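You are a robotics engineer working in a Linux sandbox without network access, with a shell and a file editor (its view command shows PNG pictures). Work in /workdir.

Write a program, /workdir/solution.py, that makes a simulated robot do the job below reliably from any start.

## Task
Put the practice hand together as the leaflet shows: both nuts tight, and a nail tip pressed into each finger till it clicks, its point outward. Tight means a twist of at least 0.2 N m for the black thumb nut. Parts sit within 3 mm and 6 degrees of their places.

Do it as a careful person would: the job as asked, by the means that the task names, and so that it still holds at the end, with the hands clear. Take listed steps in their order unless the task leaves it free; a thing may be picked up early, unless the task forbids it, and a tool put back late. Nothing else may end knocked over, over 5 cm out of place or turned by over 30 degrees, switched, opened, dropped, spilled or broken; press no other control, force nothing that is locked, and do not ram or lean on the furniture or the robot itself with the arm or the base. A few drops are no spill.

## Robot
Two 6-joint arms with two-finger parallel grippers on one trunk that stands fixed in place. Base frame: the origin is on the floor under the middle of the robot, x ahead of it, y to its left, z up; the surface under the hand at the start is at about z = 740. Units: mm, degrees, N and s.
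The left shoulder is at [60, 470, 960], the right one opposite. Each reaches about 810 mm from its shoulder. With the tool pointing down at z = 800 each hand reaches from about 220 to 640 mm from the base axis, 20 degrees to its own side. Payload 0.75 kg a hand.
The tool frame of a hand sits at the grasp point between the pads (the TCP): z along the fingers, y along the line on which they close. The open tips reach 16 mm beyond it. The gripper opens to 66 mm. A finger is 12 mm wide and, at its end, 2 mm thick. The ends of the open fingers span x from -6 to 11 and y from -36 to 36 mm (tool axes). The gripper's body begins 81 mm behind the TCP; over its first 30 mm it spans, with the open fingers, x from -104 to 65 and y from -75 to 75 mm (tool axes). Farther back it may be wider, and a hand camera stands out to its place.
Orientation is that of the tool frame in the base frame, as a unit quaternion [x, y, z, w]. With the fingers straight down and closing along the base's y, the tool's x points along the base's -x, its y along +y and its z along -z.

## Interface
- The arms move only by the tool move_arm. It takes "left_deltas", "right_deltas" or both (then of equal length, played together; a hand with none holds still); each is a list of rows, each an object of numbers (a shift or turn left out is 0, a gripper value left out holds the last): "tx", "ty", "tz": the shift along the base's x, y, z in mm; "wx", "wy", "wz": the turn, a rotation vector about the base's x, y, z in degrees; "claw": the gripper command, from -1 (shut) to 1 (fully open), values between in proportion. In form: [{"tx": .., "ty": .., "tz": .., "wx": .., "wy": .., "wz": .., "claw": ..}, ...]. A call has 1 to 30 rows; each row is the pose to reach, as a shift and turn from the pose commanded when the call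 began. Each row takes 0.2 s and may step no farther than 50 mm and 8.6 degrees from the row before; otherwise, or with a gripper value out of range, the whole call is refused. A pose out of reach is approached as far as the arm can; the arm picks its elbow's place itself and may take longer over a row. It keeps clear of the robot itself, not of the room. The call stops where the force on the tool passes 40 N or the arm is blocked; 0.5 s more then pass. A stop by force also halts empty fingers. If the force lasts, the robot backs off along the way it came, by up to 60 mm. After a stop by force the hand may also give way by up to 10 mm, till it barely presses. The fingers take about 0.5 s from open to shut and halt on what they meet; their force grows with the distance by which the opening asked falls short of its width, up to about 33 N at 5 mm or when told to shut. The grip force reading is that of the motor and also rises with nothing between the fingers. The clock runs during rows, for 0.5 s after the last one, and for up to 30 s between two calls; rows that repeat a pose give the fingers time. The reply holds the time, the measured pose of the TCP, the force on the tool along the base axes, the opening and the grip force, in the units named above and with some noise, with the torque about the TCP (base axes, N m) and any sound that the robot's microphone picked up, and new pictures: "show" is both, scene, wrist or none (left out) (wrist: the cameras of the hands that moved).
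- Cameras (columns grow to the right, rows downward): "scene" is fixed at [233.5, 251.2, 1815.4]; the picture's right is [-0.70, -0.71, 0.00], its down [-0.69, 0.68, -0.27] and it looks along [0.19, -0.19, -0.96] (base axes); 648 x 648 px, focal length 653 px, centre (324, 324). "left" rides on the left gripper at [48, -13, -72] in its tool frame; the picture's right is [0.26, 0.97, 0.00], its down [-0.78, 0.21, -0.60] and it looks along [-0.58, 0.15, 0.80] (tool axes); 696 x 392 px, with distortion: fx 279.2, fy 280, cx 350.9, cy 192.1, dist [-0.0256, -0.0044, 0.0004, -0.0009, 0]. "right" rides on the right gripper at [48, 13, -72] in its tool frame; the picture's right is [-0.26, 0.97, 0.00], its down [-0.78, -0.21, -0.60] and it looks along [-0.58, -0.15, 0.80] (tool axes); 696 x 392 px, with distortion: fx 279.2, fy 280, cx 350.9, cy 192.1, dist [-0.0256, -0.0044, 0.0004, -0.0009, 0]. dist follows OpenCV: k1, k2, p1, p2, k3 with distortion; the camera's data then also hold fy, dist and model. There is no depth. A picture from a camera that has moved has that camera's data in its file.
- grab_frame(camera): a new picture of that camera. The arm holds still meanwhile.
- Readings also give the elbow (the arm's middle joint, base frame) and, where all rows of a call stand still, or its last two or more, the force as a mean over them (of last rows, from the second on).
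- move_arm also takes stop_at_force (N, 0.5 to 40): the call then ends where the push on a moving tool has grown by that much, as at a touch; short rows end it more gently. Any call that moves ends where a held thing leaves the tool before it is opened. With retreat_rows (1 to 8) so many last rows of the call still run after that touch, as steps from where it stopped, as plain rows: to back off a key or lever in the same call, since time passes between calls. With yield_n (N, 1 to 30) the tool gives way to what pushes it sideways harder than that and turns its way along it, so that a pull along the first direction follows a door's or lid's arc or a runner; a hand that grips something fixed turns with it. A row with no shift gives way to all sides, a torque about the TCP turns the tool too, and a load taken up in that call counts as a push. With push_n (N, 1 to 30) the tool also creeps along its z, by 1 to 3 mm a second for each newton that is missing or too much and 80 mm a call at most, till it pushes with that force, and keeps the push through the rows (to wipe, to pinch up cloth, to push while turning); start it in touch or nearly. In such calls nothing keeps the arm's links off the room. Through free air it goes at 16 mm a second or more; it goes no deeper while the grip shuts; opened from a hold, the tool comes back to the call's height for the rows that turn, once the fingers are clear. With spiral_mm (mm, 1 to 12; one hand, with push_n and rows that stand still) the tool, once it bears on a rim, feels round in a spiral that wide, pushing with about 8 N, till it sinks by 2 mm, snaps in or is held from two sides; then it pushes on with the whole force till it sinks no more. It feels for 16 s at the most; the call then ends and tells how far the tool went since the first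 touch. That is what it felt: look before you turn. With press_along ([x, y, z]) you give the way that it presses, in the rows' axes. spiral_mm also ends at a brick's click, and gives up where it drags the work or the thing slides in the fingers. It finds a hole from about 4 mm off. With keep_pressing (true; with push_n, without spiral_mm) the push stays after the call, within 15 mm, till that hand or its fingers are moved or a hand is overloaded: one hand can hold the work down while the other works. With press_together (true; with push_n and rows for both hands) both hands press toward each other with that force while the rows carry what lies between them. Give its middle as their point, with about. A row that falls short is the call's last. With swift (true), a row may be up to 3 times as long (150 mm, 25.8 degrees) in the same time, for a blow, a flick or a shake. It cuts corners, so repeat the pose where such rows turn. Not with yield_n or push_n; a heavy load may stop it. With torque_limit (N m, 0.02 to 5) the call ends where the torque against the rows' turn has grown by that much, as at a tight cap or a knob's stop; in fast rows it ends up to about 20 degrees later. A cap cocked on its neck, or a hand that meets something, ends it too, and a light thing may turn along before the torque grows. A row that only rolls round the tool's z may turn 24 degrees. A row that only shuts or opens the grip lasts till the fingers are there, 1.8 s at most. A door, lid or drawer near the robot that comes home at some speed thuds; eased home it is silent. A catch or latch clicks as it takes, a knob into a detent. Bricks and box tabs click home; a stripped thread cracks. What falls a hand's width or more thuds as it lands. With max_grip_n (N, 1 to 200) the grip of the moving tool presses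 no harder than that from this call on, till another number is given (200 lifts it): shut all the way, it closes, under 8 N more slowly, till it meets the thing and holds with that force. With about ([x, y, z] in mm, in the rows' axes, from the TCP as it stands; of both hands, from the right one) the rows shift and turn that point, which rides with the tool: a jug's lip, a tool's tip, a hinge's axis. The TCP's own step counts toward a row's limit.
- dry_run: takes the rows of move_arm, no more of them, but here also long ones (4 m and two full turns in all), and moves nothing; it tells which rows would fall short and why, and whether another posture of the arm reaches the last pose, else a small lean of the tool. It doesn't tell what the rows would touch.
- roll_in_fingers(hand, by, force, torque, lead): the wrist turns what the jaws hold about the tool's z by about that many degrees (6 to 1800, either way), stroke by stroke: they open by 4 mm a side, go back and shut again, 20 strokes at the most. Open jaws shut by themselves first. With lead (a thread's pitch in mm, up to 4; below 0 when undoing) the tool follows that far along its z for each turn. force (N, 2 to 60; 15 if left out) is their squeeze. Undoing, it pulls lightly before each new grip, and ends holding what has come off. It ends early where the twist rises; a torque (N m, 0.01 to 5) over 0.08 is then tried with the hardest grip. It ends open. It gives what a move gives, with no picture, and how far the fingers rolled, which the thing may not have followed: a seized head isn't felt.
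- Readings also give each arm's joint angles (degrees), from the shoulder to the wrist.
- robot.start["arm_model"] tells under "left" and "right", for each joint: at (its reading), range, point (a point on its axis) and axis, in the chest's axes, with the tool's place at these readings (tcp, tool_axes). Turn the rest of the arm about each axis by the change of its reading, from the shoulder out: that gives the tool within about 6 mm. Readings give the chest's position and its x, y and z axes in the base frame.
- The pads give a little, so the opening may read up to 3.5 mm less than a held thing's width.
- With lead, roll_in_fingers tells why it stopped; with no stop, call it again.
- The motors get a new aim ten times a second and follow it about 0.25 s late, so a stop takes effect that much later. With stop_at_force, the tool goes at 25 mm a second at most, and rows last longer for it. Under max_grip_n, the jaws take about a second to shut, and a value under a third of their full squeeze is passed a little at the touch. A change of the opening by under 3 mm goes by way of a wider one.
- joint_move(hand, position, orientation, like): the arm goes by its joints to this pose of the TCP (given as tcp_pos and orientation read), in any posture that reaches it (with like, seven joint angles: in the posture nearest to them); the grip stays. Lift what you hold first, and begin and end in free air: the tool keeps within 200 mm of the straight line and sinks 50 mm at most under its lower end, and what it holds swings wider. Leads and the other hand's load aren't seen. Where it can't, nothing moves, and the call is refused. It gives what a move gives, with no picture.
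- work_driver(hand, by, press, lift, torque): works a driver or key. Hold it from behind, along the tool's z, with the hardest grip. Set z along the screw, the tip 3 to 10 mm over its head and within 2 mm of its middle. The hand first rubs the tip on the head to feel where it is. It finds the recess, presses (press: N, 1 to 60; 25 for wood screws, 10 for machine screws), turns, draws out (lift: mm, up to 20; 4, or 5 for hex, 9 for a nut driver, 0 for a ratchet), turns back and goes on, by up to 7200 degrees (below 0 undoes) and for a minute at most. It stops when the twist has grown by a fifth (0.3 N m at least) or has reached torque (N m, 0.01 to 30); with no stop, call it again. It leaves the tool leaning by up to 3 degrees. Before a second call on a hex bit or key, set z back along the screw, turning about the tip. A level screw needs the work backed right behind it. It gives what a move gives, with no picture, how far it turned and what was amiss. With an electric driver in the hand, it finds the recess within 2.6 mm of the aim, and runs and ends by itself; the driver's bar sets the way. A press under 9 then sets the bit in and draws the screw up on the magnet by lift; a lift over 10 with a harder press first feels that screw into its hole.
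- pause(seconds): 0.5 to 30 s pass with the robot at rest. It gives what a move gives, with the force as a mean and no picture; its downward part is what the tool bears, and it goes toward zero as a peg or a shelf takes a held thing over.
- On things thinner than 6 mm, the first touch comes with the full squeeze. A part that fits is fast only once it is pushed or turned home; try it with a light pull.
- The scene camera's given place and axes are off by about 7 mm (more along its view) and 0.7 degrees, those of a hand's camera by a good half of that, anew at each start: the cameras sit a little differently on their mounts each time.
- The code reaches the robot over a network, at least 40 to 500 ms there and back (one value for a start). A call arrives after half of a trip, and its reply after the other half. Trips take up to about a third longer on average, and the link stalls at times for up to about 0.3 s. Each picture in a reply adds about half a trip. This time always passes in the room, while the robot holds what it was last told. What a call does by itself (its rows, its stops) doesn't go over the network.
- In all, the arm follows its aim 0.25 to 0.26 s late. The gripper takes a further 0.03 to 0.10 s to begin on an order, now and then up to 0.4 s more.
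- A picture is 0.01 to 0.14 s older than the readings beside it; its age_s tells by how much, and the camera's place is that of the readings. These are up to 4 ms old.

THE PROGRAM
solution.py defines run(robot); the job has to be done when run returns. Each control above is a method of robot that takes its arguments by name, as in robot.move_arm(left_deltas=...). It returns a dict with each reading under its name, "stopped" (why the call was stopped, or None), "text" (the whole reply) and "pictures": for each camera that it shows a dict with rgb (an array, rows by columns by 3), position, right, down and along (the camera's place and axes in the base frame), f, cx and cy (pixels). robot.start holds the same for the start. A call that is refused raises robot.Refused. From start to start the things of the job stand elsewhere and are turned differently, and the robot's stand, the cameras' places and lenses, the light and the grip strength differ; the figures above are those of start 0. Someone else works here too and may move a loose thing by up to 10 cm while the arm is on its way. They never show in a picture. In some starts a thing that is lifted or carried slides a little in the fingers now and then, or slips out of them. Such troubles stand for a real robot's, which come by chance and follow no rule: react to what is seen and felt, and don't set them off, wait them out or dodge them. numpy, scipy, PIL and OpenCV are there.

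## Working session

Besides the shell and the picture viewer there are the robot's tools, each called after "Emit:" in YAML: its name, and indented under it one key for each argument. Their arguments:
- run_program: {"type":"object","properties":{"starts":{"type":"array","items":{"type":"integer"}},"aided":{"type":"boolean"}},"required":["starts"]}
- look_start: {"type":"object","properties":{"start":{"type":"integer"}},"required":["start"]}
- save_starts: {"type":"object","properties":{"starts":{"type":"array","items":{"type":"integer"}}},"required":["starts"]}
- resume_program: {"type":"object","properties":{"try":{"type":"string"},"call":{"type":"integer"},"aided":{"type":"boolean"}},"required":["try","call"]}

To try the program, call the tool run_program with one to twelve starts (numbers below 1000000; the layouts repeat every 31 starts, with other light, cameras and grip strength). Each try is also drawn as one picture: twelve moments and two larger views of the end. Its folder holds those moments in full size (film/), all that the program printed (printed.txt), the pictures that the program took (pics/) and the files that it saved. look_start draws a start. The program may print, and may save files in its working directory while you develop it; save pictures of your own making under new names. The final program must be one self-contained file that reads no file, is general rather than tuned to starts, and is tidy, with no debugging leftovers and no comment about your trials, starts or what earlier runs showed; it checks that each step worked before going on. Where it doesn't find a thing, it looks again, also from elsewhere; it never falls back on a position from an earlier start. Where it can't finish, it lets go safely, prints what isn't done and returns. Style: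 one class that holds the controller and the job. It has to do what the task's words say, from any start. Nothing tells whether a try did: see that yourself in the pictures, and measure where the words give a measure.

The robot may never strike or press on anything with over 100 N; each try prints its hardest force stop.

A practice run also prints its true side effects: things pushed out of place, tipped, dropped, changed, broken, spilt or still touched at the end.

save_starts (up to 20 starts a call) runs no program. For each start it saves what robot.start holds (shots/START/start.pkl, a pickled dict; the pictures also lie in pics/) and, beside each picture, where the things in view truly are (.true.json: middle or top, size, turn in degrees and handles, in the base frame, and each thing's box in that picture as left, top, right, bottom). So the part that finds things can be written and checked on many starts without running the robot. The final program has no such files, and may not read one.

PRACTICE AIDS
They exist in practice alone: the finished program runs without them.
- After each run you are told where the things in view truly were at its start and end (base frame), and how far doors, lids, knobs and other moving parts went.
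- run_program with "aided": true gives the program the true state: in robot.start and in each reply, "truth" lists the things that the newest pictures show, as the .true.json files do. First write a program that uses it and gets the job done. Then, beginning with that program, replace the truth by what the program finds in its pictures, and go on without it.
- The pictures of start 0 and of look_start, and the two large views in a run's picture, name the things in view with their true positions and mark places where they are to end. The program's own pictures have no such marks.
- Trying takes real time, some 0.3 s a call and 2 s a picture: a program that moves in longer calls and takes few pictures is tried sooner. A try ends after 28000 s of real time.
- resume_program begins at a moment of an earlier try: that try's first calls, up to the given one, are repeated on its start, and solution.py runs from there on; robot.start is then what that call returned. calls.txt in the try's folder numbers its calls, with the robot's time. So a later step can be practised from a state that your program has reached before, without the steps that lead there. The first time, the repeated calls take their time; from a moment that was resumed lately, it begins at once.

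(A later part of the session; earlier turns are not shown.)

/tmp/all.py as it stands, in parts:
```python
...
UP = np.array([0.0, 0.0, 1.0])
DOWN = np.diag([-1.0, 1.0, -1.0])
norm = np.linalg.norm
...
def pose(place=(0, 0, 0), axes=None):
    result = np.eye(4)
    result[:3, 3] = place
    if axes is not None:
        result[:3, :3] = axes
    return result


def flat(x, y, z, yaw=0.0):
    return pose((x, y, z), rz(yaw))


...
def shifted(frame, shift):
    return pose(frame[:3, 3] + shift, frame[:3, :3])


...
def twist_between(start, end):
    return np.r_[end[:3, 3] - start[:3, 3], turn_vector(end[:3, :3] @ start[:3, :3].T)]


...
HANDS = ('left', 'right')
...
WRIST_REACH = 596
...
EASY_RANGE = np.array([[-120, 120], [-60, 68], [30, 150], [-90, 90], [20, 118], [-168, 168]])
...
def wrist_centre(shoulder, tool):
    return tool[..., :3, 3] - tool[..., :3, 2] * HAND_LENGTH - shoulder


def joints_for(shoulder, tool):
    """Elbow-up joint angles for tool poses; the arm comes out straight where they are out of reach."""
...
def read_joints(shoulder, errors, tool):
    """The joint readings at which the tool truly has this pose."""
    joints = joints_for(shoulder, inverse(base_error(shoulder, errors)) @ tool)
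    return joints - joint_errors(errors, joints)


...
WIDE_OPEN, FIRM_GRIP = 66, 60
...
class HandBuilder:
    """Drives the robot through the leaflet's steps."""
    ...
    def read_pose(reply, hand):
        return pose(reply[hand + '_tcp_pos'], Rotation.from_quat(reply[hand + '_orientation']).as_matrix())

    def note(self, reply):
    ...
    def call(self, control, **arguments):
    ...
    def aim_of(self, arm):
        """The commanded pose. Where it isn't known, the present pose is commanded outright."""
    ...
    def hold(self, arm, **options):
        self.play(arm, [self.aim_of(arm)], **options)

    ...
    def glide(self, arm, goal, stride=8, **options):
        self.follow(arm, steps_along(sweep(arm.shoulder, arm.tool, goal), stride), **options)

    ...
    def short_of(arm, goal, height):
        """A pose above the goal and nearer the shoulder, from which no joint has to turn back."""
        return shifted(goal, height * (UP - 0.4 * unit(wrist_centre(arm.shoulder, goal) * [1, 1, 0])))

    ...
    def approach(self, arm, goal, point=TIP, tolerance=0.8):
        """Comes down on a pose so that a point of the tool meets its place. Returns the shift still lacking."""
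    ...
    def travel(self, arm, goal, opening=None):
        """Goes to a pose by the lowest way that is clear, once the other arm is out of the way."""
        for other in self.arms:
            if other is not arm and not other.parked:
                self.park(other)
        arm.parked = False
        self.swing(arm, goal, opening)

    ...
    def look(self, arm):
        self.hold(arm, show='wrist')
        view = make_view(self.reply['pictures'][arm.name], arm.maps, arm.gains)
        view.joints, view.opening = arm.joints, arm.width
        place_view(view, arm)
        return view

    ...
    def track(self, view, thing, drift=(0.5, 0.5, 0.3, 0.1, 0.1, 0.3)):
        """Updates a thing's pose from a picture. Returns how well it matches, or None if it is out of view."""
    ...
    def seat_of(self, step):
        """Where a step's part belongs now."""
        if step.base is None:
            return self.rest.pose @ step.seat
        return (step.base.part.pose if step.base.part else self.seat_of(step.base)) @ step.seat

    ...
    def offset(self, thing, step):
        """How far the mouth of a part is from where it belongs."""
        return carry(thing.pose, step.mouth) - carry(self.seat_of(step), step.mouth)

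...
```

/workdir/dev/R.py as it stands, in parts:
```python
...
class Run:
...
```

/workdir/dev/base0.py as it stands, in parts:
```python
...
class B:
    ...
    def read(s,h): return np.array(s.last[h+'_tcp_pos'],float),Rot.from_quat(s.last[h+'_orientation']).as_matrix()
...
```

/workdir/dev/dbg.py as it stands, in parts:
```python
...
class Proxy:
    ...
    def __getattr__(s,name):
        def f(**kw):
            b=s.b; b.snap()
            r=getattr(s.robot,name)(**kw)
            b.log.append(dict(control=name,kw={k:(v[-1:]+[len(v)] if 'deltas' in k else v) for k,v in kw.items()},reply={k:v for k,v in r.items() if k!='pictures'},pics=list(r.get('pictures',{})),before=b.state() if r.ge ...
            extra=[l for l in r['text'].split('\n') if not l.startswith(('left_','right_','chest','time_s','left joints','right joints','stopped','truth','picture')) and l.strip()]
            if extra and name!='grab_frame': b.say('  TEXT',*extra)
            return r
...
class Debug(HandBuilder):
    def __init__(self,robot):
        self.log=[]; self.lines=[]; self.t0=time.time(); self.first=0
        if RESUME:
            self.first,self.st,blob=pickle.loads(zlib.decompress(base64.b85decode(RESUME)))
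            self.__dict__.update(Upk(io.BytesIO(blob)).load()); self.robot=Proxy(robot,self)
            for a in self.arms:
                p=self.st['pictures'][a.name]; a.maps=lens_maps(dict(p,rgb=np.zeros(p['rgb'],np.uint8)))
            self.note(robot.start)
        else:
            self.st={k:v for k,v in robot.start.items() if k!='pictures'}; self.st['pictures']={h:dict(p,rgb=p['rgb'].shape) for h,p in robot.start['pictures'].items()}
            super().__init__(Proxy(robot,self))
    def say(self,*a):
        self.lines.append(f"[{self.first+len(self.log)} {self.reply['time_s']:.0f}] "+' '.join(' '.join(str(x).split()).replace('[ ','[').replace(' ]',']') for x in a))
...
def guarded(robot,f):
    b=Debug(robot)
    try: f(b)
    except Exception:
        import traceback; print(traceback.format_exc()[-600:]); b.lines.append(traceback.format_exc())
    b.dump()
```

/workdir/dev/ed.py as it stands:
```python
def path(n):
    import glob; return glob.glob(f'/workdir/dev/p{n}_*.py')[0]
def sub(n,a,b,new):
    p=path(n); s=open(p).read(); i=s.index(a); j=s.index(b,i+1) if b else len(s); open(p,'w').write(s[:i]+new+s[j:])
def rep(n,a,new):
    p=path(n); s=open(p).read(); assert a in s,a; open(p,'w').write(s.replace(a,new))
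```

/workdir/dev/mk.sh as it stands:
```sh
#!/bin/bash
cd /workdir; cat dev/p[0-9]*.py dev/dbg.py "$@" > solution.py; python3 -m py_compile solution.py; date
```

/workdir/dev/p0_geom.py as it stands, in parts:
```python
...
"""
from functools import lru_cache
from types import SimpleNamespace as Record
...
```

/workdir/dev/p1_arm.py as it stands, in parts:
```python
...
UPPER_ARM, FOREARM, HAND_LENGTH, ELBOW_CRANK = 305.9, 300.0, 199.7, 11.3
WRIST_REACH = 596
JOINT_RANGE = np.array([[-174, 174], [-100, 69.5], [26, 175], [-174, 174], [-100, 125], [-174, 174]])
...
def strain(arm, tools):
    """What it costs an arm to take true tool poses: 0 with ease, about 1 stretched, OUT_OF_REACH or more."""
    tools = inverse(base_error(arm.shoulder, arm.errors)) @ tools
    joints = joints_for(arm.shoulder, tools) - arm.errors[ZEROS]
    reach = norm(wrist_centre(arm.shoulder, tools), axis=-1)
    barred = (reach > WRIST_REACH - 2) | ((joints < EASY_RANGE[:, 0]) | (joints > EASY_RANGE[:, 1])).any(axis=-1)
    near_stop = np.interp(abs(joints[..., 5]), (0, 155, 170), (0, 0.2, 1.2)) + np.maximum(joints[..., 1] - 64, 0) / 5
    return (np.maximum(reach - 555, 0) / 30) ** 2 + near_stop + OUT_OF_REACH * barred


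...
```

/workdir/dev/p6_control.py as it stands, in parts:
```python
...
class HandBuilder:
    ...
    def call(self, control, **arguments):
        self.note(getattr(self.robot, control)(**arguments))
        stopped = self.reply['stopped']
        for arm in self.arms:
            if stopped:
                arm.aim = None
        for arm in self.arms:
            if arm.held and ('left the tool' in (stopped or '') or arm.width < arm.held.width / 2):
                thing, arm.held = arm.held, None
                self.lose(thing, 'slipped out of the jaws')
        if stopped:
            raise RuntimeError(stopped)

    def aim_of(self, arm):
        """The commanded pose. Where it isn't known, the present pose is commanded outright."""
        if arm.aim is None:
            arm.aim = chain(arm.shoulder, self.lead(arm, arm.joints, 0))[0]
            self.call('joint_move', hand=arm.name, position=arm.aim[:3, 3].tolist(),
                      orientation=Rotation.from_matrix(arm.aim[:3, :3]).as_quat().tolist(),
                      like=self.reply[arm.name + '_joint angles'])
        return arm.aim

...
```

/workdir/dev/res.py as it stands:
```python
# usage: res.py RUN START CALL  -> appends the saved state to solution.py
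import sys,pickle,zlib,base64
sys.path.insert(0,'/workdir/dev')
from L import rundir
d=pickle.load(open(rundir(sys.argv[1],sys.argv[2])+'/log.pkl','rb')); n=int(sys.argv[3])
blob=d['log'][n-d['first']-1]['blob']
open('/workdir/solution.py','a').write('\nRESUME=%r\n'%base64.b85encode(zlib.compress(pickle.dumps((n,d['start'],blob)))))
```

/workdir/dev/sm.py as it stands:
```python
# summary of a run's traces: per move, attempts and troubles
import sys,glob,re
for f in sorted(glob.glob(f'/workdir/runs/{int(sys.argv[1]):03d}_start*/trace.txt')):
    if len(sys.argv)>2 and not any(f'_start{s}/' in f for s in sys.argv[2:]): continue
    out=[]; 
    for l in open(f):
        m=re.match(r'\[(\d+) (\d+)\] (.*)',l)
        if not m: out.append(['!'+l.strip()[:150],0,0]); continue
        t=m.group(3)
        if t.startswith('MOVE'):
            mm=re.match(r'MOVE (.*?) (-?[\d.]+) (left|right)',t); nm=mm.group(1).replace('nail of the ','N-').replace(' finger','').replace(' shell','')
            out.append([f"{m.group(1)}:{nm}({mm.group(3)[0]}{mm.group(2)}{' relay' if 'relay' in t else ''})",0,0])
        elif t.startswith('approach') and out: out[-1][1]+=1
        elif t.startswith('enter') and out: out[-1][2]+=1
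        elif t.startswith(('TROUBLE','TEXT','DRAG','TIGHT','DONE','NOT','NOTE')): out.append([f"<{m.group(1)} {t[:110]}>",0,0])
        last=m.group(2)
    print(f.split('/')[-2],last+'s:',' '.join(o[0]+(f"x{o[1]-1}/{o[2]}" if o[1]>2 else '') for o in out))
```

```bash
cd /workdir/dev
cat > e13.py <<'E'
def roll(self,arm,angle,step,**kw):
    n=int(abs(angle)/step+0.999); aim=self.aim_of(arm)
    rows=[dict(zip(('wx','wy','wz'),(aim[:3,2]*angle*(i+1)/n).tolist())) for i in range(n)]
    arm.aim=aim@flat(0,0,0,angle)
    try: self.call('move_arm',**{arm.name+'_deltas':rows},**kw); st=None
    except RuntimeError as e: st=str(e)
    self.say('roll',angle,arm.joints[5].round(1),self.reply[arm.name+'_moment'],arm.force,arm.width,self.reply[arm.name+'_grip_force'],twist_between(self.goal,arm.tool)[:3],st)
    return st
def go(self):
    for step,grip in zip([s for s in self.steps if s.kind=='nut'],(20,14)):
        arm=self.arms[0]; nut=step.part
        def goal():
            t=pose(self.seat_of(step)[:3,3]+UP*20,DOWN); return t@flat(0,0,0,-140-read_joints(arm.shoulder,arm.errors,t)[5])
        self.travel(arm,self.short_of(arm,goal(),30),WIDE_OPEN)
        v=self.look(arm); self.track(v,self.rest); self.track(v,nut,(.1,.1,2,.1,.1,.1)); self.say('nut',self.offset(nut,step))
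        self.hold(arm,opening=36); self.goal=goal()
        self.approach(arm,goal(),[0,0,12],0.8)
        for k in range(10):
            self.hold(arm,opening=0,max_grip_n=grip); self.say('closed',arm.width,self.reply[arm.name+'_moment'])
            st=roll(self,arm,140,15,torque_limit=0.25) or roll(self,arm,140,15,torque_limit=0.25)
            if st: break
            self.hold(arm,opening=36); roll(self,arm,-140,23); roll(self,arm,-140,23)
        if arm.joints[5]>100:
            self.hold(arm,opening=36); roll(self,arm,-140,23); self.hold(arm,opening=0)
        for k in range(6): roll(self,arm,5,2)
        self.hold(arm,opening=40); self.glide(arm,shifted(arm.tool,UP*30)); self.hold(arm,opening=66)
        v=self.look(arm); self.track(v,self.rest); self.track(v,nut,(.1,.1,5,.1,.1,.1)); self.say('nut',self.offset(nut,step))
def run(robot): guarded(robot,go)
E
bash mk.sh dev/e13.py && python3 res.py 19 23 447; sed -n 445,449p ../runs/019_start23/calls.txt | cut -c1-150
```

```text
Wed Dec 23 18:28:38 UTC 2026
445 718.3 s move_arm
446 719.3 s move_arm
447 720.1 s move_arm
448 724.4 s move_arm
449 725.2 s move_arm
```

Emit:
resume_program:
  try: "019_start23"
  call: 447

```text
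start 23: the program ran to its end; ended at 961 s after 115 calls; force stops 0; side effects: none; picture: runs/020_start23/film.png
truly, at the start (base frame, mm): hand rest middle [423.0, 22.0, 784.0], turned 3.0 degrees; round riser middle [626.0, 259.0, 749.0], turned 120.0 degrees; round riser middle [420.0, 321.0, 755.0], turned -6.0 degrees; finger bolster middle [359.0, 213.0, 760.0], turned 164.0 degrees; palm shell middle [517.0, 205.0, 755.0], turned -90.0 degrees; practice thumb middle [572.0, -443.0, 749.0], turned 1.0 degrees; medium practice finger middle [591.0, -57.0, 755.0], turned 168.0 degrees; long practice finger middle [499.0, -368.0, 755.0], turned -29.0 degrees; medium practice finger middle [522.0, -234.0, 755.0], turned -90.0 degrees; short practice finger middle [297.0, -182.0, 752.0], turned 168.0 degrees; domed hand shell middle [603.0, 361.0, 753.0], turned -93.0 degrees; black thumb nut middle [601.0, -154.0, 752.0], turned 77.0 degrees; black thumb nut middle [299.0, 39.0, 747.0], turned 2.0 degrees; red nail tip middle [408.0, -130.0, 757.0], turned -90.0 degrees; red nail tip middle [408.0, -180.0, 757.0], turned -90.0 degrees; red nail tip middle [408.0, -230.0, 757.0], turned -90.0 degrees
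truly, at the end (base frame, mm): hand rest middle [423.0, 22.0, 784.0], turned 3.0 degrees; finger bolster middle [436.0, -59.0, 772.0], turned 2.0 degrees; palm shell middle [431.0, 69.0, 785.0], turned 2.0 degrees; practice thumb middle [372.0, 40.0, 795.0], turned -47.0 degrees; medium practice finger middle [446.0, -26.0, 795.0], turned 3.0 degrees; long practice finger middle [421.0, -33.0, 795.0], turned -1.0 degrees; short practice finger middle [476.0, -18.0, 795.0], turned 19.0 degrees; domed hand shell middle [431.0, 69.0, 801.0], turned 3.0 degrees; black thumb nut middle [432.0, 50.0, 821.0], turned 96.0 degrees; black thumb nut middle [429.0, 115.0, 821.0], turned 49.0 degrees; red nail tip middle [408.0, -130.0, 757.0], turned -90.0 degrees; red nail tip middle [408.0, -180.0, 757.0], turned -90.0 degrees; red nail tip middle [408.0, -230.0, 757.0], turned -90.0 degrees; red nail tip middle [408.0, -280.0, 757.0], turned -90.0 degrees; red nail tip middle [408.0, -330.0, 757.0], turned -90.0 degrees; blue work board middle [458.0, 20.0, 749.0], turned -90.0 degrees
wall 130 cpu 2
```

```bash
cd /workdir; d=$(ls -dt runs/* | head -1); echo $d; cut -c1-220 $d/trace.txt
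```

```text
runs/020_start23
[448 720] TEXT right hand out of reach, approached as far as the arm can: row 2 (row 2: joint 2 at its end (1 is at the shoulder); short by 9.0 mm and 1.0 degrees)
[450 722] TEXT left hand out of reach, approached as far as the arm can: row 13 (row 13: the arm would meet the other arm; short by 18.0 mm and 4.0 degrees)
[451 726] track rest 0.38 119 [-0.25 0.24 -0.02 0.03 0.05 0.24] [0.46 0.26 0.54 0.19 0.2 0.2]
[451 726] track nut 0.92 72 [-0.19 0.15 1.37 -0.1 -0.01 0.01] [0.2 0.2 0.97 0.81 0.79 1.41]
[451 726] nut [-0.42 0.18 8.02]
[454 739] TEXT left hand out of reach, approached as far as the arm can: row 4 (row 4: the arm would meet the other arm; short by 6.0 mm and 0.0 degrees)
[455 741] TEXT left hand out of reach, approached as far as the arm can: row 1 (row 1: the arm would meet the other arm; short by 31.0 mm and 0.0 degrees)
[456 742] TEXT left hand out of reach, approached as far as the arm can: row 1 (row 1: the arm would meet the other arm; short by 31.0 mm and 0.0 degrees)
[457 742] TEXT left hand out of reach, approached as far as the arm can: row 1 (row 1: the arm would meet the other arm; short by 30.0 mm and 0.0 degrees)
[458 743] TEXT left hand out of reach, approached as far as the arm can: row 1 (row 1: the arm would meet the other arm; short by 31.0 mm and 0.0 degrees)
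[459 744] TEXT left hand out of reach, approached as far as the arm can: row 1 (row 1: the arm would meet the other arm; short by 31.0 mm and 0.0 degrees)
[460 745] TEXT left hand out of reach, approached as far as the arm can: row 1 (row 1: the arm would meet the other arm; short by 32.0 mm and 0.0 degrees)
[461 746] TEXT left hand out of reach, approached as far as the arm can: row 1 (row 1: the arm would meet the other arm; short by 31.0 mm and 0.0 degrees)
[461 747] approach [13.1 -24.7 -136.8] [13.1 -24.7 -136.3] [13.2 -24.7 -135.9] [13.2 -24.7 -135.5] [13.1 -24.9 -135.2] [13.2 -24.8 -134.8] [13.2 -24.8 -134.8] [0.8 1.3 5.1]
[462 752] closed 43.3 [-0.6, 0.57, -0.99]
[463 752] TEXT left hand out of reach, approached as far as the arm can: row 1 (row 1: the arm would meet the other arm; short by 0.0 mm and 11.0 degrees)
[463 753] roll 140 -131.7 [-0.49, 0.43, 0.09] [2.1 4.4 9.6] 43.3 21.2 [8.53 26.28 131.59] None
[464 753] TEXT left hand out of reach, approached as far as the arm can: row 1 (row 1: the arm would meet the other arm; short by 0.0 mm and 14.0 degrees)
[464 754] roll 140 -131.7 [-0.5, 0.35, 0.12] [1.5 3.6 9.7] 43.3 20.7 [8.42 26.39 131.49] None
[466 760] TEXT left hand out of reach, approached as far as the arm can: row 1 (row 1: the arm would meet the other arm; short by 0.0 mm and 17.0 degrees)
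[466 760] roll -140 -131.7 [-0.49, 0.16, -0.82] [2. 4.8 9.4] 43.3 20.5 [7.94 26.85 130.92] None
[467 760] TEXT left hand out of reach, approached as far as the arm can: row 1 (row 1: the arm would meet the other arm; short by 0.0 mm and 20.0 degrees)
[467 761] roll -140 -131.7 [-0.43, 0.26, -0.81] [1.3 5.1 9.2] 43.3 20.9 [7.94 26.85 130.82] None
[468 767] closed 43.3 [-0.45, 0.21, -0.77]
[469 767] TEXT left hand out of reach, approached as far as the arm can: row 1 (row 1: the arm would meet the other arm; short by 0.0 mm and 11.0 degrees)
[469 768] roll 140 -131.7 [-0.55, 0.36, 0.08] [-1.1 6.6 8.3] 43.3 20.8 [7.51 27.15 129.95] None
[470 768] TEXT left hand out of reach, approached as far as the arm can: row 1 (row 1: the arm would meet the other arm; short by 0.0 mm and 14.0 degrees)
[470 768] roll 140 -131.7 [-0.59, 0.3, 0.09] [-1.8 6.4 8.5] 43.3 20.9 [7.43 27.14 129.84] None
[472 774] TEXT left hand out of reach, approached as far as the arm can: row 1 (row 1: the arm would meet the other arm; short by 0.0 mm and 17.0 degrees)
[472 775] roll -140 -132.0 [-0.51, 0.34, -1.05] [5.2 3. 11.1] 43.3 20.4 [7.73 27.06 129.63] None
[473 775] TEXT left hand out of reach, approached as far as the arm can: row 1 (row 1: the arm would meet the other arm; short by 0.0 mm and 20.0 degrees)
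[473 776] roll -140 -132.1 [-0.52, 0.46, -1.0] [4.7 3.4 11.3] 43.3 21.4 [7.71 27.17 129.53] None
[474 781] closed 43.3 [-0.49, 0.5, -0.94]
[475 781] TEXT left hand out of reach, approached as far as the arm can: row 1 (row 1: the arm would meet the other arm; short by 0.0 mm and 11.0 degrees)
[475 782] roll 140 -131.5 [-0.31, 0.19, 0.2] [0.7 4.9 7.7] 43.3 20.6 [7.6 27.43 128.84] None
[476 782] TEXT left hand out of reach, approached as far as the arm can: row 1 (row 1: the arm would meet the other arm; short by 0.0 mm and 14.0 degrees)
[476 783] roll 140 -131.4 [-0.28, 0.08, 0.12] [1.5 4.9 6.9] 43.3 20.5 [7.5 27.43 128.84] None
[478 789] TEXT left hand out of reach, approached as far as the arm can: row 1 (row 1: the arm would meet the other arm; short by 0.0 mm and 17.0 degrees)
[478 789] roll -140 -132.1 [-0.47, 0.24, -1.12] [3.7 4.1 9.2] 43.3 20.8 [7.71 27.43 128.74] None
[479 789] TEXT left hand out of reach, approached as far as the arm can: row 1 (row 1: the arm would meet the other arm; short by 0.0 mm and 20.0 degrees)
[479 790] roll -140 -132.2 [-0.5, 0.34, -1.13] [3.6 4.9 9.2] 43.3 19.7 [7.62 27.43 128.64] None
[480 796] closed 43.3 [-0.52, 0.36, -1.01]
[481 796] TEXT left hand out of reach, approached as far as the arm can: row 1 (row 1: the arm would meet the other arm; short by 0.0 mm and 11.0 degrees)
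[481 797] roll 140 -131.6 [-0.34, 0.56, 0.12] [3.7 2.7 9.8] 42.9 20.4 [8.11 27.24 128.4] None
[482 797] TEXT left hand out of reach, approached as far as the arm can: row 1 (row 1: the arm would meet the other arm; short by 0.0 mm and 14.0 degrees)
[482 798] roll 140 -131.5 [-0.26, 0.41, 0.09] [2.1 1.5 10.3] 42.9 20.2 [8.13 27.23 128.31] None
[484 803] TEXT left hand out of reach, approached as far as the arm can: row 1 (row 1: the arm would meet the other arm; short by 0.0 mm and 17.0 degrees)
[484 804] roll -140 -131.9 [-0.51, 0.15, -1.05] [-0.5 7.1 7.7] 42.9 20.4 [7.12 27.93 128.2] None
[485 804] TEXT left hand out of reach, approached as far as the arm can: row 1 (row 1: the arm would meet the other arm; short by 0.0 mm and 20.0 degrees)
[485 805] roll -140 -132.0 [-0.49, 0.33, -1.05] [1.2 6.5 9.] 43.3 19.7 [7.22 27.93 128.2] None
[486 810] closed 43.3 [-0.51, 0.35, -0.99]
[487 810] TEXT left hand out of reach, approached as far as the arm can: row 1 (row 1: the arm would meet the other arm; short by 0.0 mm and 11.0 degrees)
[487 811] roll 140 -131.5 [-0.34, 0.49, 0.18] [3.3 3.1 8.5] 42.9 19.8 [7.62 27.74 128.1] None
[488 811] TEXT left hand out of reach, approached as far as the arm can: row 1 (row 1: the arm would meet the other arm; short by 0.0 mm and 14.0 degrees)
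[488 812] roll 140 -131.4 [-0.24, 0.34, 0.15] [2. 2.6 8.3] 42.9 20.3 [7.62 27.74 128.09] None
[490 818] TEXT left hand out of reach, approached as far as the arm can: row 1 (row 1: the arm would meet the other arm; short by 0.0 mm and 17.0 degrees)
[490 819] roll -140 -132.1 [-0.5, 0.27, -1.11] [2.9 5.1 8.3] 42.9 20.7 [7.1 28.16 127.98] None
[491 819] TEXT left hand out of reach, approached as far as the arm can: row 1 (row 1: the arm would meet the other arm; short by 0.0 mm and 20.0 degrees)
[491 819] roll -140 -132.2 [-0.46, 0.33, -1.1] [2.2 4.9 8.9] 42.9 20.3 [7.1 28.16 127.98] None
[492 825] closed 42.9 [-0.52, 0.41, -1.07]
[493 825] TEXT left hand out of reach, approached as far as the arm can: row 1 (row 1: the arm would meet the other arm; short by 0.0 mm and 11.0 degrees)
[493 826] roll 140 -131.5 [-0.3, 0.19, 0.21] [-2.2 7.6 5.5] 42.9 20.4 [6.99 28.23 127.93] None
[494 826] TEXT left hand out of reach, approached as far as the arm can: row 1 (row 1: the arm would meet the other arm; short by 0.0 mm and 14.0 degrees)
[494 827] roll 140 -131.5 [-0.27, 0.03, 0.13] [-3.2 7.6 7.1] 42.9 20.2 [7.08 28.23 127.93] None
[496 832] TEXT left hand out of reach, approached as far as the arm can: row 1 (row 1: the arm would meet the other arm; short by 0.0 mm and 17.0 degrees)
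[496 833] roll -140 -131.6 [-0.32, 0.1, -0.95] [4.9 3.3 9.7] 42.9 20.4 [7.71 27.46 127.8] None
[497 833] TEXT left hand out of reach, approached as far as the arm can: row 1 (row 1: the arm would meet the other arm; short by 0.0 mm and 20.0 degrees)
[497 834] roll -140 -131.6 [-0.33, 0.13, -0.96] [4.3 3.2 9.] 42.9 20.4 [7.71 27.46 127.8] None
[498 840] closed 42.9 [-0.33, 0.2, -0.94]
[499 840] TEXT left hand out of reach, approached as far as the arm can: row 1 (row 1: the arm would meet the other arm; short by 0.0 mm and 11.0 degrees)
[499 840] roll 140 -131.8 [-0.31, 0.41, -0.08] [4. 2.4 9.4] 42.9 19.8 [7.6 27.54 127.5] None
[500 840] TEXT left hand out of reach, approached as far as the arm can: row 1 (row 1: the arm would meet the other arm; short by 0.0 mm and 14.0 degrees)
[500 841] roll 140 -131.7 [-0.31, 0.43, -0.09] [4.6 2.3 9.5] 42.9 20.5 [7.51 27.54 127.4] None
[502 847] TEXT left hand out of reach, approached as far as the arm can: row 1 (row 1: the arm would meet the other arm; short by 0.0 mm and 17.0 degrees)
[502 848] roll -140 -131.9 [-0.39, 0.29, -1.06] [6.7 3.1 10.8] 42.9 20.2 [7.61 27.56 127.39] None
[503 848] TEXT left hand out of reach, approached as far as the arm can: row 1 (row 1: the arm would meet the other arm; short by 0.0 mm and 20.0 degrees)
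[503 849] roll -140 -131.9 [-0.35, 0.29, -1.01] [5.8 3.6 10.3] 42.9 20.0 [7.58 27.57 127.28] None
[504 854] closed 42.9 [-0.3, 0.3, -0.99]
[505 854] TEXT left hand out of reach, approached as far as the arm can: row 1 (row 1: the arm would meet the other arm; short by 0.0 mm and 11.0 degrees)
[505 855] roll 140 -131.5 [-0.25, 0.2, 0.12] [-2.4 7.4 5.9] 42.9 20.0 [6.71 28.23 126.93] None
[506 855] TEXT left hand out of reach, approached as far as the arm can: row 1 (row 1: the arm would meet the other arm; short by 0.0 mm and 14.0 degrees)
[506 856] roll 140 -131.5 [-0.23, 0.07, 0.08] [-2. 6.5 6.5] 42.9 20.3 [6.73 28.12 126.94] None
[508 862] TEXT left hand out of reach, approached as far as the arm can: row 1 (row 1: the arm would meet the other arm; short by 0.0 mm and 17.0 degrees)
[508 862] roll -140 -131.8 [-0.25, 0.05, -1.1] [3.5 4.4 10.2] 42.9 19.9 [7.4 27.65 127.24] None
[509 862] TEXT left hand out of reach, approached as far as the arm can: row 1 (row 1: the arm would meet the other arm; short by 0.0 mm and 20.0 degrees)
[509 863] roll -140 -131.8 [-0.31, 0.14, -1.12] [3. 3.6 8.6] 42.9 19.6 [7.31 27.65 127.24] None
[510 869] closed 42.9 [-0.3, 0.2, -1.02]
[511 869] TEXT left hand out of reach, approached as far as the arm can: row 1 (row 1: the arm would meet the other arm; short by 0.0 mm and 11.0 degrees)
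[511 870] roll 140 -131.6 [-0.31, 0.5, 0.09] [2.2 2.4 9.5] 42.9 19.9 [7.39 27.65 127.02] None
[512 870] TEXT left hand out of reach, approached as far as the arm can: row 1 (row 1: the arm would meet the other arm; short by 0.0 mm and 14.0 degrees)
[512 870] roll 140 -131.6 [-0.23, 0.41, 0.05] [2. 3.5 8.] 42.9 20.2 [7.39 27.65 127.02] None
[514 876] TEXT left hand out of reach, approached as far as the arm can: row 1 (row 1: the arm would meet the other arm; short by 0.0 mm and 17.0 degrees)
[514 877] roll -140 -132.1 [-0.49, 0.17, -1.13] [-0.3 7.9 7.6] 42.9 20.4 [7. 28.06 127.] None
[515 877] TEXT left hand out of reach, approached as far as the arm can: row 1 (row 1: the arm would meet the other arm; short by 0.0 mm and 20.0 degrees)
[515 878] roll -140 -132.2 [-0.55, 0.24, -1.14] [-0.1 8.5 7.3] 42.9 19.7 [6.99 28.05 127.] None
[516 883] closed 42.9 [-0.5, 0.34, -1.1]
[517 883] TEXT left hand out of reach, approached as far as the arm can: row 1 (row 1: the arm would meet the other arm; short by 0.0 mm and 11.0 degrees)
[517 884] roll 140 -131.5 [-0.34, 0.16, 0.09] [0.3 5.1 8.7] 42.9 19.6 [7.5 27.56 127.03] None
[518 884] TEXT left hand out of reach, approached as far as the arm can: row 1 (row 1: the arm would meet the other arm; short by 0.0 mm and 14.0 degrees)
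[518 885] roll 140 -131.4 [-0.21, -0.01, 0.09] [0.1 6. 5.9] 42.9 19.9 [7.09 27.85 127.03] None
[520 891] TEXT left hand out of reach, approached as far as the arm can: row 1 (row 1: the arm would meet the other arm; short by 0.0 mm and 17.0 degrees)
[520 891] roll -140 -131.8 [-0.23, 0.02, -1.1] [3.3 4.4 8.2] 42.9 19.8 [7.52 27.54 127.21] None
[521 891] TEXT left hand out of reach, approached as far as the arm can: row 1 (row 1: the arm would meet the other arm; short by 0.0 mm and 20.0 degrees)
[521 892] roll -140 -131.9 [-0.31, 0.11, -1.1] [3.6 4.8 8.8] 42.9 20.3 [7.51 27.54 127.21] None
[522 894] roll 5 -131.6 [-0.25, 0.51, 0.03] [4.1 1.1 10.] 42.9 19.7 [7.82 27.34 127.1] None
[523 894] TEXT left hand out of reach, approached as far as the arm can: row 2 (row 2: the arm would meet the other arm; short by 0.0 mm and 3.0 degrees)
[523 894] roll 5 -131.6 [-0.26, 0.44, 0.04] [4.1 2.5 8.4] 42.9 20.1 [7.82 27.34 127.] None
[524 894] TEXT left hand out of reach, approached as far as the arm can: row 2 (row 2: the arm would meet the other arm; short by 0.0 mm and 3.0 degrees)
[524 896] roll 5 -131.5 [-0.3, 0.45, 0.04] [3.5 1.5 9.9] 42.9 20.2 [7.8 27.37 127.01] None
[525 896] TEXT left hand out of reach, approached as far as the arm can: row 2 (row 2: the arm would meet the other arm; short by 0.0 mm and 3.0 degrees)
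[525 897] roll 5 -131.5 [-0.31, 0.42, 0.03] [3.4 2. 9.3] 42.9 20.1 [7.7 27.37 127.02] None
[526 897] TEXT left hand out of reach, approached as far as the arm can: row 2 (row 2: the arm would meet the other arm; short by 0.0 mm and 3.0 degrees)
[526 898] roll 5 -131.5 [-0.29, 0.4, 0.05] [3. 2.8 9.7] 42.9 20.6 [7.71 27.46 127.02] None
[527 898] TEXT left hand out of reach, approached as far as the arm can: row 2 (row 2: the arm would meet the other arm; short by 0.0 mm and 3.0 degrees)
[527 899] roll 5 -131.5 [-0.29, 0.37, 0.03] [3.9 0.9 9.1] 42.9 20.5 [7.71 27.46 126.92] None
[529 900] TEXT left hand out of reach, approached as far as the arm can: row 1 (row 1: the arm would meet the other arm; short by 48.0 mm and 1.0 degrees)
[531 902] track rest 0.46 132 [-0.47 0.05 -0.02 0.03 0.05 0.07] [0.36 0.19 0.53 0.19 0.2 0.15]
[531 902] track nut 0.88 91 [-0.05 0.17 -1.92 0.3 0.27 0.05] [0.16 0.19 0.93 0.77 0.7 1.36]
[531 902] nut [-0.46 0.35 6.1]
[532 902] TEXT left hand out of reach, approached as far as the arm can: row 1 (row 1: the arm would meet the other arm; short by 33.0 mm and 1.0 degrees)
[533 904] track rest 0.47 131 [-0.57 0.08 -0.02 0.04 0.06 0.09] [0.36 0.19 0.53 0.19 0.2 0.15]
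[533 904] nut [0.18 0.29 6.34]
[536 916] TEXT left hand out of reach, approached as far as the arm can: row 8 (row 8: the arm would meet the other arm; short by 5.0 mm and 0.0 degrees)
[537 919] TEXT left hand out of reach, approached as far as the arm can: row 1 (row 1: the arm would meet the other arm; short by 33.0 mm and 0.0 degrees)
[538 920] TEXT left hand out of reach, approached as far as the arm can: row 1 (row 1: the arm would meet the other arm; short by 33.0 mm and 0.0 degrees)
[539 920] TEXT left hand out of reach, approached as far as the arm can: row 1 (row 1: the arm would meet the other arm; short by 33.0 mm and 0.0 degrees)
[540 921] TEXT left hand out of reach, approached as far as the arm can: row 1 (row 1: the arm would meet the other arm; short by 33.0 mm and 0.0 degrees)
[541 922] TEXT left hand out of reach, approached as far as the arm can: row 1 (row 1: the arm would meet the other arm; short by 33.0 mm and 0.0 degrees)
[542 923] TEXT left hand out of reach, approached as far as the arm can: row 1 (row 1: the arm would meet the other arm; short by 32.0 mm and 0.0 degrees)
[543 924] TEXT left hand out of reach, approached as far as the arm can: row 1 (row 1: the arm would meet the other arm; short by 33.0 mm and 0.0 degrees)
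[543 925] approach [58.5 -71.3 -127.6] [58.5 -71.4 -126.8] [58.5 -71.4 -126.3] [58.3 -71.5 -126.1] [58.3 -71.5 -125.7] [58.1 -71.4 -125.4] [58.1 -71.4 -125.2] [1.5 2.4 3.3]
[544 930] closed 42.5 [-0.44, 0.28, -0.51]
[545 930] TEXT left hand out of reach, approached as far as the arm can: row 1 (row 1: the arm would meet the other arm; short by 0.0 mm and 3.0 degrees)
[545 932] roll 140 -120.1 [-0.36, 0.24, 0.15] [-0.3 5.9 8.] 40.2 11.9 [13.17 89.51 119.73] None
[546 932] TEXT left hand out of reach, approached as far as the arm can: row 1 (row 1: the arm would meet the other arm; short by 0.0 mm and 14.0 degrees)
[546 932] roll 140 -120.1 [-0.4, 0.29, 0.12] [-0.6 5.7 9.5] 40.2 11.7 [13.26 89.52 119.82] None
[548 938] TEXT left hand out of reach, approached as far as the arm can: row 1 (row 1: the arm would meet the other arm; short by 0.0 mm and 10.0 degrees)
[548 939] roll -140 -127.9 [-0.55, 0.01, -1.12] [1. 5.6 9.3] 41.3 15.8 [11.72 88.1 119.17] None
[549 939] TEXT left hand out of reach, approached as far as the arm can: row 1 (row 1: the arm would meet the other arm; short by 0.0 mm and 20.0 degrees)
[549 940] roll -140 -128.0 [-0.3, -0.23, -0.96] [-1.8 8.9 6.] 41.7 15.8 [11.21 88.39 119.26] None
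[550 946] closed 41.7 [-0.33, -0.12, -1.03]
[551 946] TEXT left hand out of reach, approached as far as the arm can: row 1 (row 1: the arm would meet the other arm; short by 0.0 mm and 4.0 degrees)
[551 947] roll 140 -121.3 [0.02, -0.35, -0.03] [-2.8 1.5 -4.] 40.2 12.6 [10.42 87.96 119.56] stopped in row 2 (left hand): the torque grew by the amount asked; the commanded pose is now the measured one
[553 949] roll 5 -117.0 [-0.05, 0.14, 0.15] [-0.9 0.3 -0.4] 39.0 12.1 [11.23 88.54 118.65] None
[554 949] TEXT left hand out of reach, approached as far as the arm can: row 3 (row 3: the arm would meet the other arm; short by 0.0 mm and 3.0 degrees)
[554 951] roll 5 -115.2 [0.03, 0.29, 0.26] [4.1 -2.3 0.3] 38.6 13.1 [11.47 88.01 118.66] None
[555 951] TEXT left hand out of reach, approached as far as the arm can: row 2 (row 2: the arm would meet the other arm; short by 0.0 mm and 3.0 degrees)
[555 952] roll 5 -115.2 [0.01, 0.23, 0.27] [2.9 -2.9 0.4] 38.6 13.1 [11.45 88.02 118.55] None
[556 952] TEXT left hand out of reach, approached as far as the arm can: row 2 (row 2: the arm would meet the other arm; short by 0.0 mm and 3.0 degrees)
[556 953] roll 5 -115.2 [0.01, 0.22, 0.23] [2.4 -2.1 0.6] 38.6 12.8 [11.45 88.02 118.55] None
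[557 953] TEXT left hand out of reach, approached as far as the arm can: row 2 (row 2: the arm would meet the other arm; short by 0.0 mm and 3.0 degrees)
[557 954] roll 5 -115.2 [0.03, 0.26, 0.22] [2.5 -2.6 0.1] 38.6 12.3 [11.35 88.02 118.46] None
[558 954] TEXT left hand out of reach, approached as far as the arm can: row 2 (row 2: the arm would meet the other arm; short by 0.0 mm and 3.0 degrees)
[558 955] roll 5 -115.2 [0.01, 0.21, 0.25] [1.9 -1.2 0.2] 38.6 12.7 [11.35 88.02 118.46] None
[562 961] track rest 0.45 135 [-0.46 0.22 -0.03 0.03 0.05 0.08] [0.37 0.2 0.53 0.18 0.21 0.16]
[562 961] nut [0.18 0.29 6.34]
```

```bash
cd /workdir/dev && python3 - <<'E'
from R import *
np.set_printoptions(precision=1,suppress=True,linewidth=200)
r=Run(19,54)
for i in (473,474,477,478,487):
    l=r.log[i]; sh=r.arm('left',r.cal).shoulder
    print(i+1,joints_for(sh,HandBuilder.read_pose(l['reply'],'left')),joints_for(sh,l['aims'][0]),l['reply']['left_tcp_pos'],[t for t in l['reply']['text'].split('\n') if 'reach' in t])
import glob
J=[]
for st in (23,54,85,116):
    r=Run(19,st)
    for l in r.log[:470]:
        for h in HANDS: J.append(joints_for(r.arm(h,r.cal).shoulder,HandBuilder.read_pose(l['reply'],h)))
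J=np.array(J)
for a in range(0,180,20):
    m=(abs(J[:,5])>=a)&(abs(J[:,5])<a+20); print(a,J[m,4].max().round(),end='; ')
E
```

```text
474 [-73.6  23.4  83.   31.4  79.1  91.4] [-73.8  21.7  83.   31.6  78.7  91.9] [285.6, 66.3, 955.9] []
475 [-75.6  35.3  94.9  42.3  49.3  93.9] [-75.7  36.4  94.7  43.1  48.3  92.8] [277.9, 31.9, 807.1] ["left hand out of reach, approached as far as the arm can: row 11 (row 11: the arm would meet the robot's body; short by 12.0 mm and 0.0 degrees)"]
478 [-75.1  36.   94.2  41.8  49.2  94.4] [-74.   40.9  91.7  43.9  46.2  91.6] [280.9, 31.2, 803.4] ["left hand out of reach, approached as far as the arm can: row 5 (row 5: the arm would meet the robot's body; short by 4.0 mm and 0.0 degrees)"]
479 [-75.1  36.   94.2  41.8  49.1  94.4] [-73.3  45.6  89.6  45.9  44.   89.5] [281.0, 31.1, 803.5] ["left hand out of reach, approached as far as the arm can: row 1 (row 1: the arm would meet the robot's body; short by 19.0 mm and 0.0 degrees)"]
488 [-87.6  27.3  17.4  41.2 125.1 137.4] [-75.5  36.9  93.7  42.2  48.9  92.7] [184.8, 66.6, 1244.8] ['left hand out of reach, approached as far as the arm can: row 4 (row 4: joint 5 at its end (1 is at the shoulder); short by 5.0 mm and 0.0 degrees)']Traceback (most recent call last):
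  File "<stdin>", line 12, in <module>
  File "/tmp/all.py", line 997, in read_pose
    return pose(reply[hand + '_tcp_pos'], Rotation.from_quat(reply[hand + '_orientation']).as_matrix())
                ~~~~~^^^^^^^^^^^^^^^^^^^
KeyError: 'left_tcp_pos'
```

```bash
cd /workdir/dev && python3 - <<'E'
from ed import *
rep(6,"""        stopped = self.reply['stopped']
""","""        stopped = self.reply['stopped'] or 'out of reach' in self.reply['text'] and 'an arm fell short of its pose'
""")
sub(6,"            self.call('joint_move'","        return arm.aim","""            with suppress(self.robot.Refused):
                self.call('joint_move', hand=arm.name, position=arm.aim[:3, 3].tolist(),
                          orientation=Rotation.from_matrix(arm.aim[:3, :3]).as_quat().tolist(),
                          like=self.reply[arm.name + '_joint angles'])
""")
rep(0,"from functools import","from contextlib import suppress\nfrom functools import")
rep(1,"""    reach = norm(wrist_centre(arm.shoulder, tools), axis=-1)
    barred = (reach > WRIST_REACH - 2) | ((joints < EASY_RANGE[:, 0]) | (joints > EASY_RANGE[:, 1])).any(axis=-1)
""","""    wrist = wrist_centre(arm.shoulder, tools)
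    reach = norm(wrist, axis=-1)
    barred = (reach > WRIST_REACH - 2) | (wrist[..., 0] + arm.shoulder[0] < TRUNK_FRONT)
    barred |= ((joints < EASY_RANGE[:, 0]) | (joints > EASY_RANGE[:, 1])).any(axis=-1)
""")
rep(1,"WRIST_REACH = 596","WRIST_REACH, TRUNK_FRONT = 596, 200")
s=open('res.py').read().replace("(n,d['start'],blob)","(n,d['start'],blob,d['log'][n-d['first']-1]['aims'])"); open('res.py','w').write(s)
s=open('dbg.py').read().replace("self.first,self.st,blob=","self.first,self.st,blob,aims=").replace("""            self.note(robot.start)
""","""            for a,m in zip(self.arms,aims): a.aim=m
            self.note(robot.start)
""").replace("b.say('  TEXT',*extra)","b.say('  TEXT',*[e.replace('approached as far as the arm can','') for e in extra])"); open('dbg.py','w').write(s)
s=open('e13.py').read().replace("except RuntimeError as e: st=str(e)","except RuntimeError as e:\n        st=str(e)[:60]\n        if 'torque' not in st: raise"); open('e13.py','w').write(s)
E
bash mk.sh dev/e13.py && python3 res.py 19 23 447
```

```text
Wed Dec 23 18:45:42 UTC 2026
```

Emit:
resume_program:
  try: "019_start23"
  call: 447

```text
start 23: the program ran to its end; ended at 980 s after 133 calls; force stops 0; side effects: none; picture: runs/021_start23/film.png
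truly, at the start (base frame, mm): hand rest middle [423.0, 22.0, 784.0], turned 3.0 degrees; round riser middle [626.0, 259.0, 749.0], turned 120.0 degrees; round riser middle [420.0, 321.0, 755.0], turned -6.0 degrees; finger bolster middle [359.0, 213.0, 760.0], turned 164.0 degrees; palm shell middle [517.0, 205.0, 755.0], turned -90.0 degrees; practice thumb middle [572.0, -443.0, 749.0], turned 1.0 degrees; medium practice finger middle [591.0, -57.0, 755.0], turned 168.0 degrees; long practice finger middle [499.0, -368.0, 755.0], turned -29.0 degrees; medium practice finger middle [522.0, -234.0, 755.0], turned -90.0 degrees; short practice finger middle [297.0, -182.0, 752.0], turned 168.0 degrees; domed hand shell middle [603.0, 361.0, 753.0], turned -93.0 degrees; black thumb nut middle [601.0, -154.0, 752.0], turned 77.0 degrees; black thumb nut middle [299.0, 39.0, 747.0], turned 2.0 degrees; red nail tip middle [408.0, -130.0, 757.0], turned -90.0 degrees; red nail tip middle [408.0, -180.0, 757.0], turned -90.0 degrees; red nail tip middle [408.0, -230.0, 757.0], turned -90.0 degrees
truly, at the end (base frame, mm): hand rest middle [425.0, 21.0, 784.0], turned 2.0 degrees; finger bolster middle [437.0, -60.0, 772.0], turned 2.0 degrees; palm shell middle [433.0, 68.0, 785.0], turned 1.0 degrees; practice thumb middle [374.0, 40.0, 795.0], turned -48.0 degrees; medium practice finger middle [449.0, -27.0, 795.0], turned 5.0 degrees; long practice finger middle [422.0, -34.0, 795.0], turned -3.0 degrees; medium practice finger middle [395.0, -28.0, 795.0], turned -10.0 degrees; short practice finger middle [478.0, -18.0, 795.0], turned 20.0 degrees; domed hand shell middle [433.0, 68.0, 801.0], turned 1.0 degrees; black thumb nut middle [434.0, 49.0,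 815.0], turned 94.0 degrees; black thumb nut middle [432.0, 115.0, 815.0], turned -48.0 degrees; red nail tip middle [408.0, -130.0, 757.0], turned -90.0 degrees; red nail tip middle [408.0, -180.0, 757.0], turned -90.0 degrees; red nail tip middle [408.0, -230.0, 757.0], turned -90.0 degrees; red nail tip middle [408.0, -280.0, 757.0], turned -90.0 degrees; red nail tip middle [408.0, -330.0, 757.0], turned -90.0 degrees
Traceback (most recent call last):
  File "solution.py", line 1581, in guarded
    try: f(b)
         ~^^^
  File "solution.py", line 1611, in go
    for k in range(6): roll(self,arm,5,2)
                       ~~~~^^^^^^^^^^^^^^
  File "solution.py", line 1589, in roll
    try: self.call('move_arm',**{arm.name+'_deltas':rows},**kw); st=None
         ~~~~~~~~~^^^^^^^^^^^^^^^^^^^^^^^^^^^^^^^^^^^^^^^^^^^^^
  File "solution.py", line 1026, in call
    raise RuntimeError(stopped)
RuntimeError: stopped in row 3 (left hand): the held thing left the tool; the commanded pose is now the measured one

wall 473 cpu 2
```

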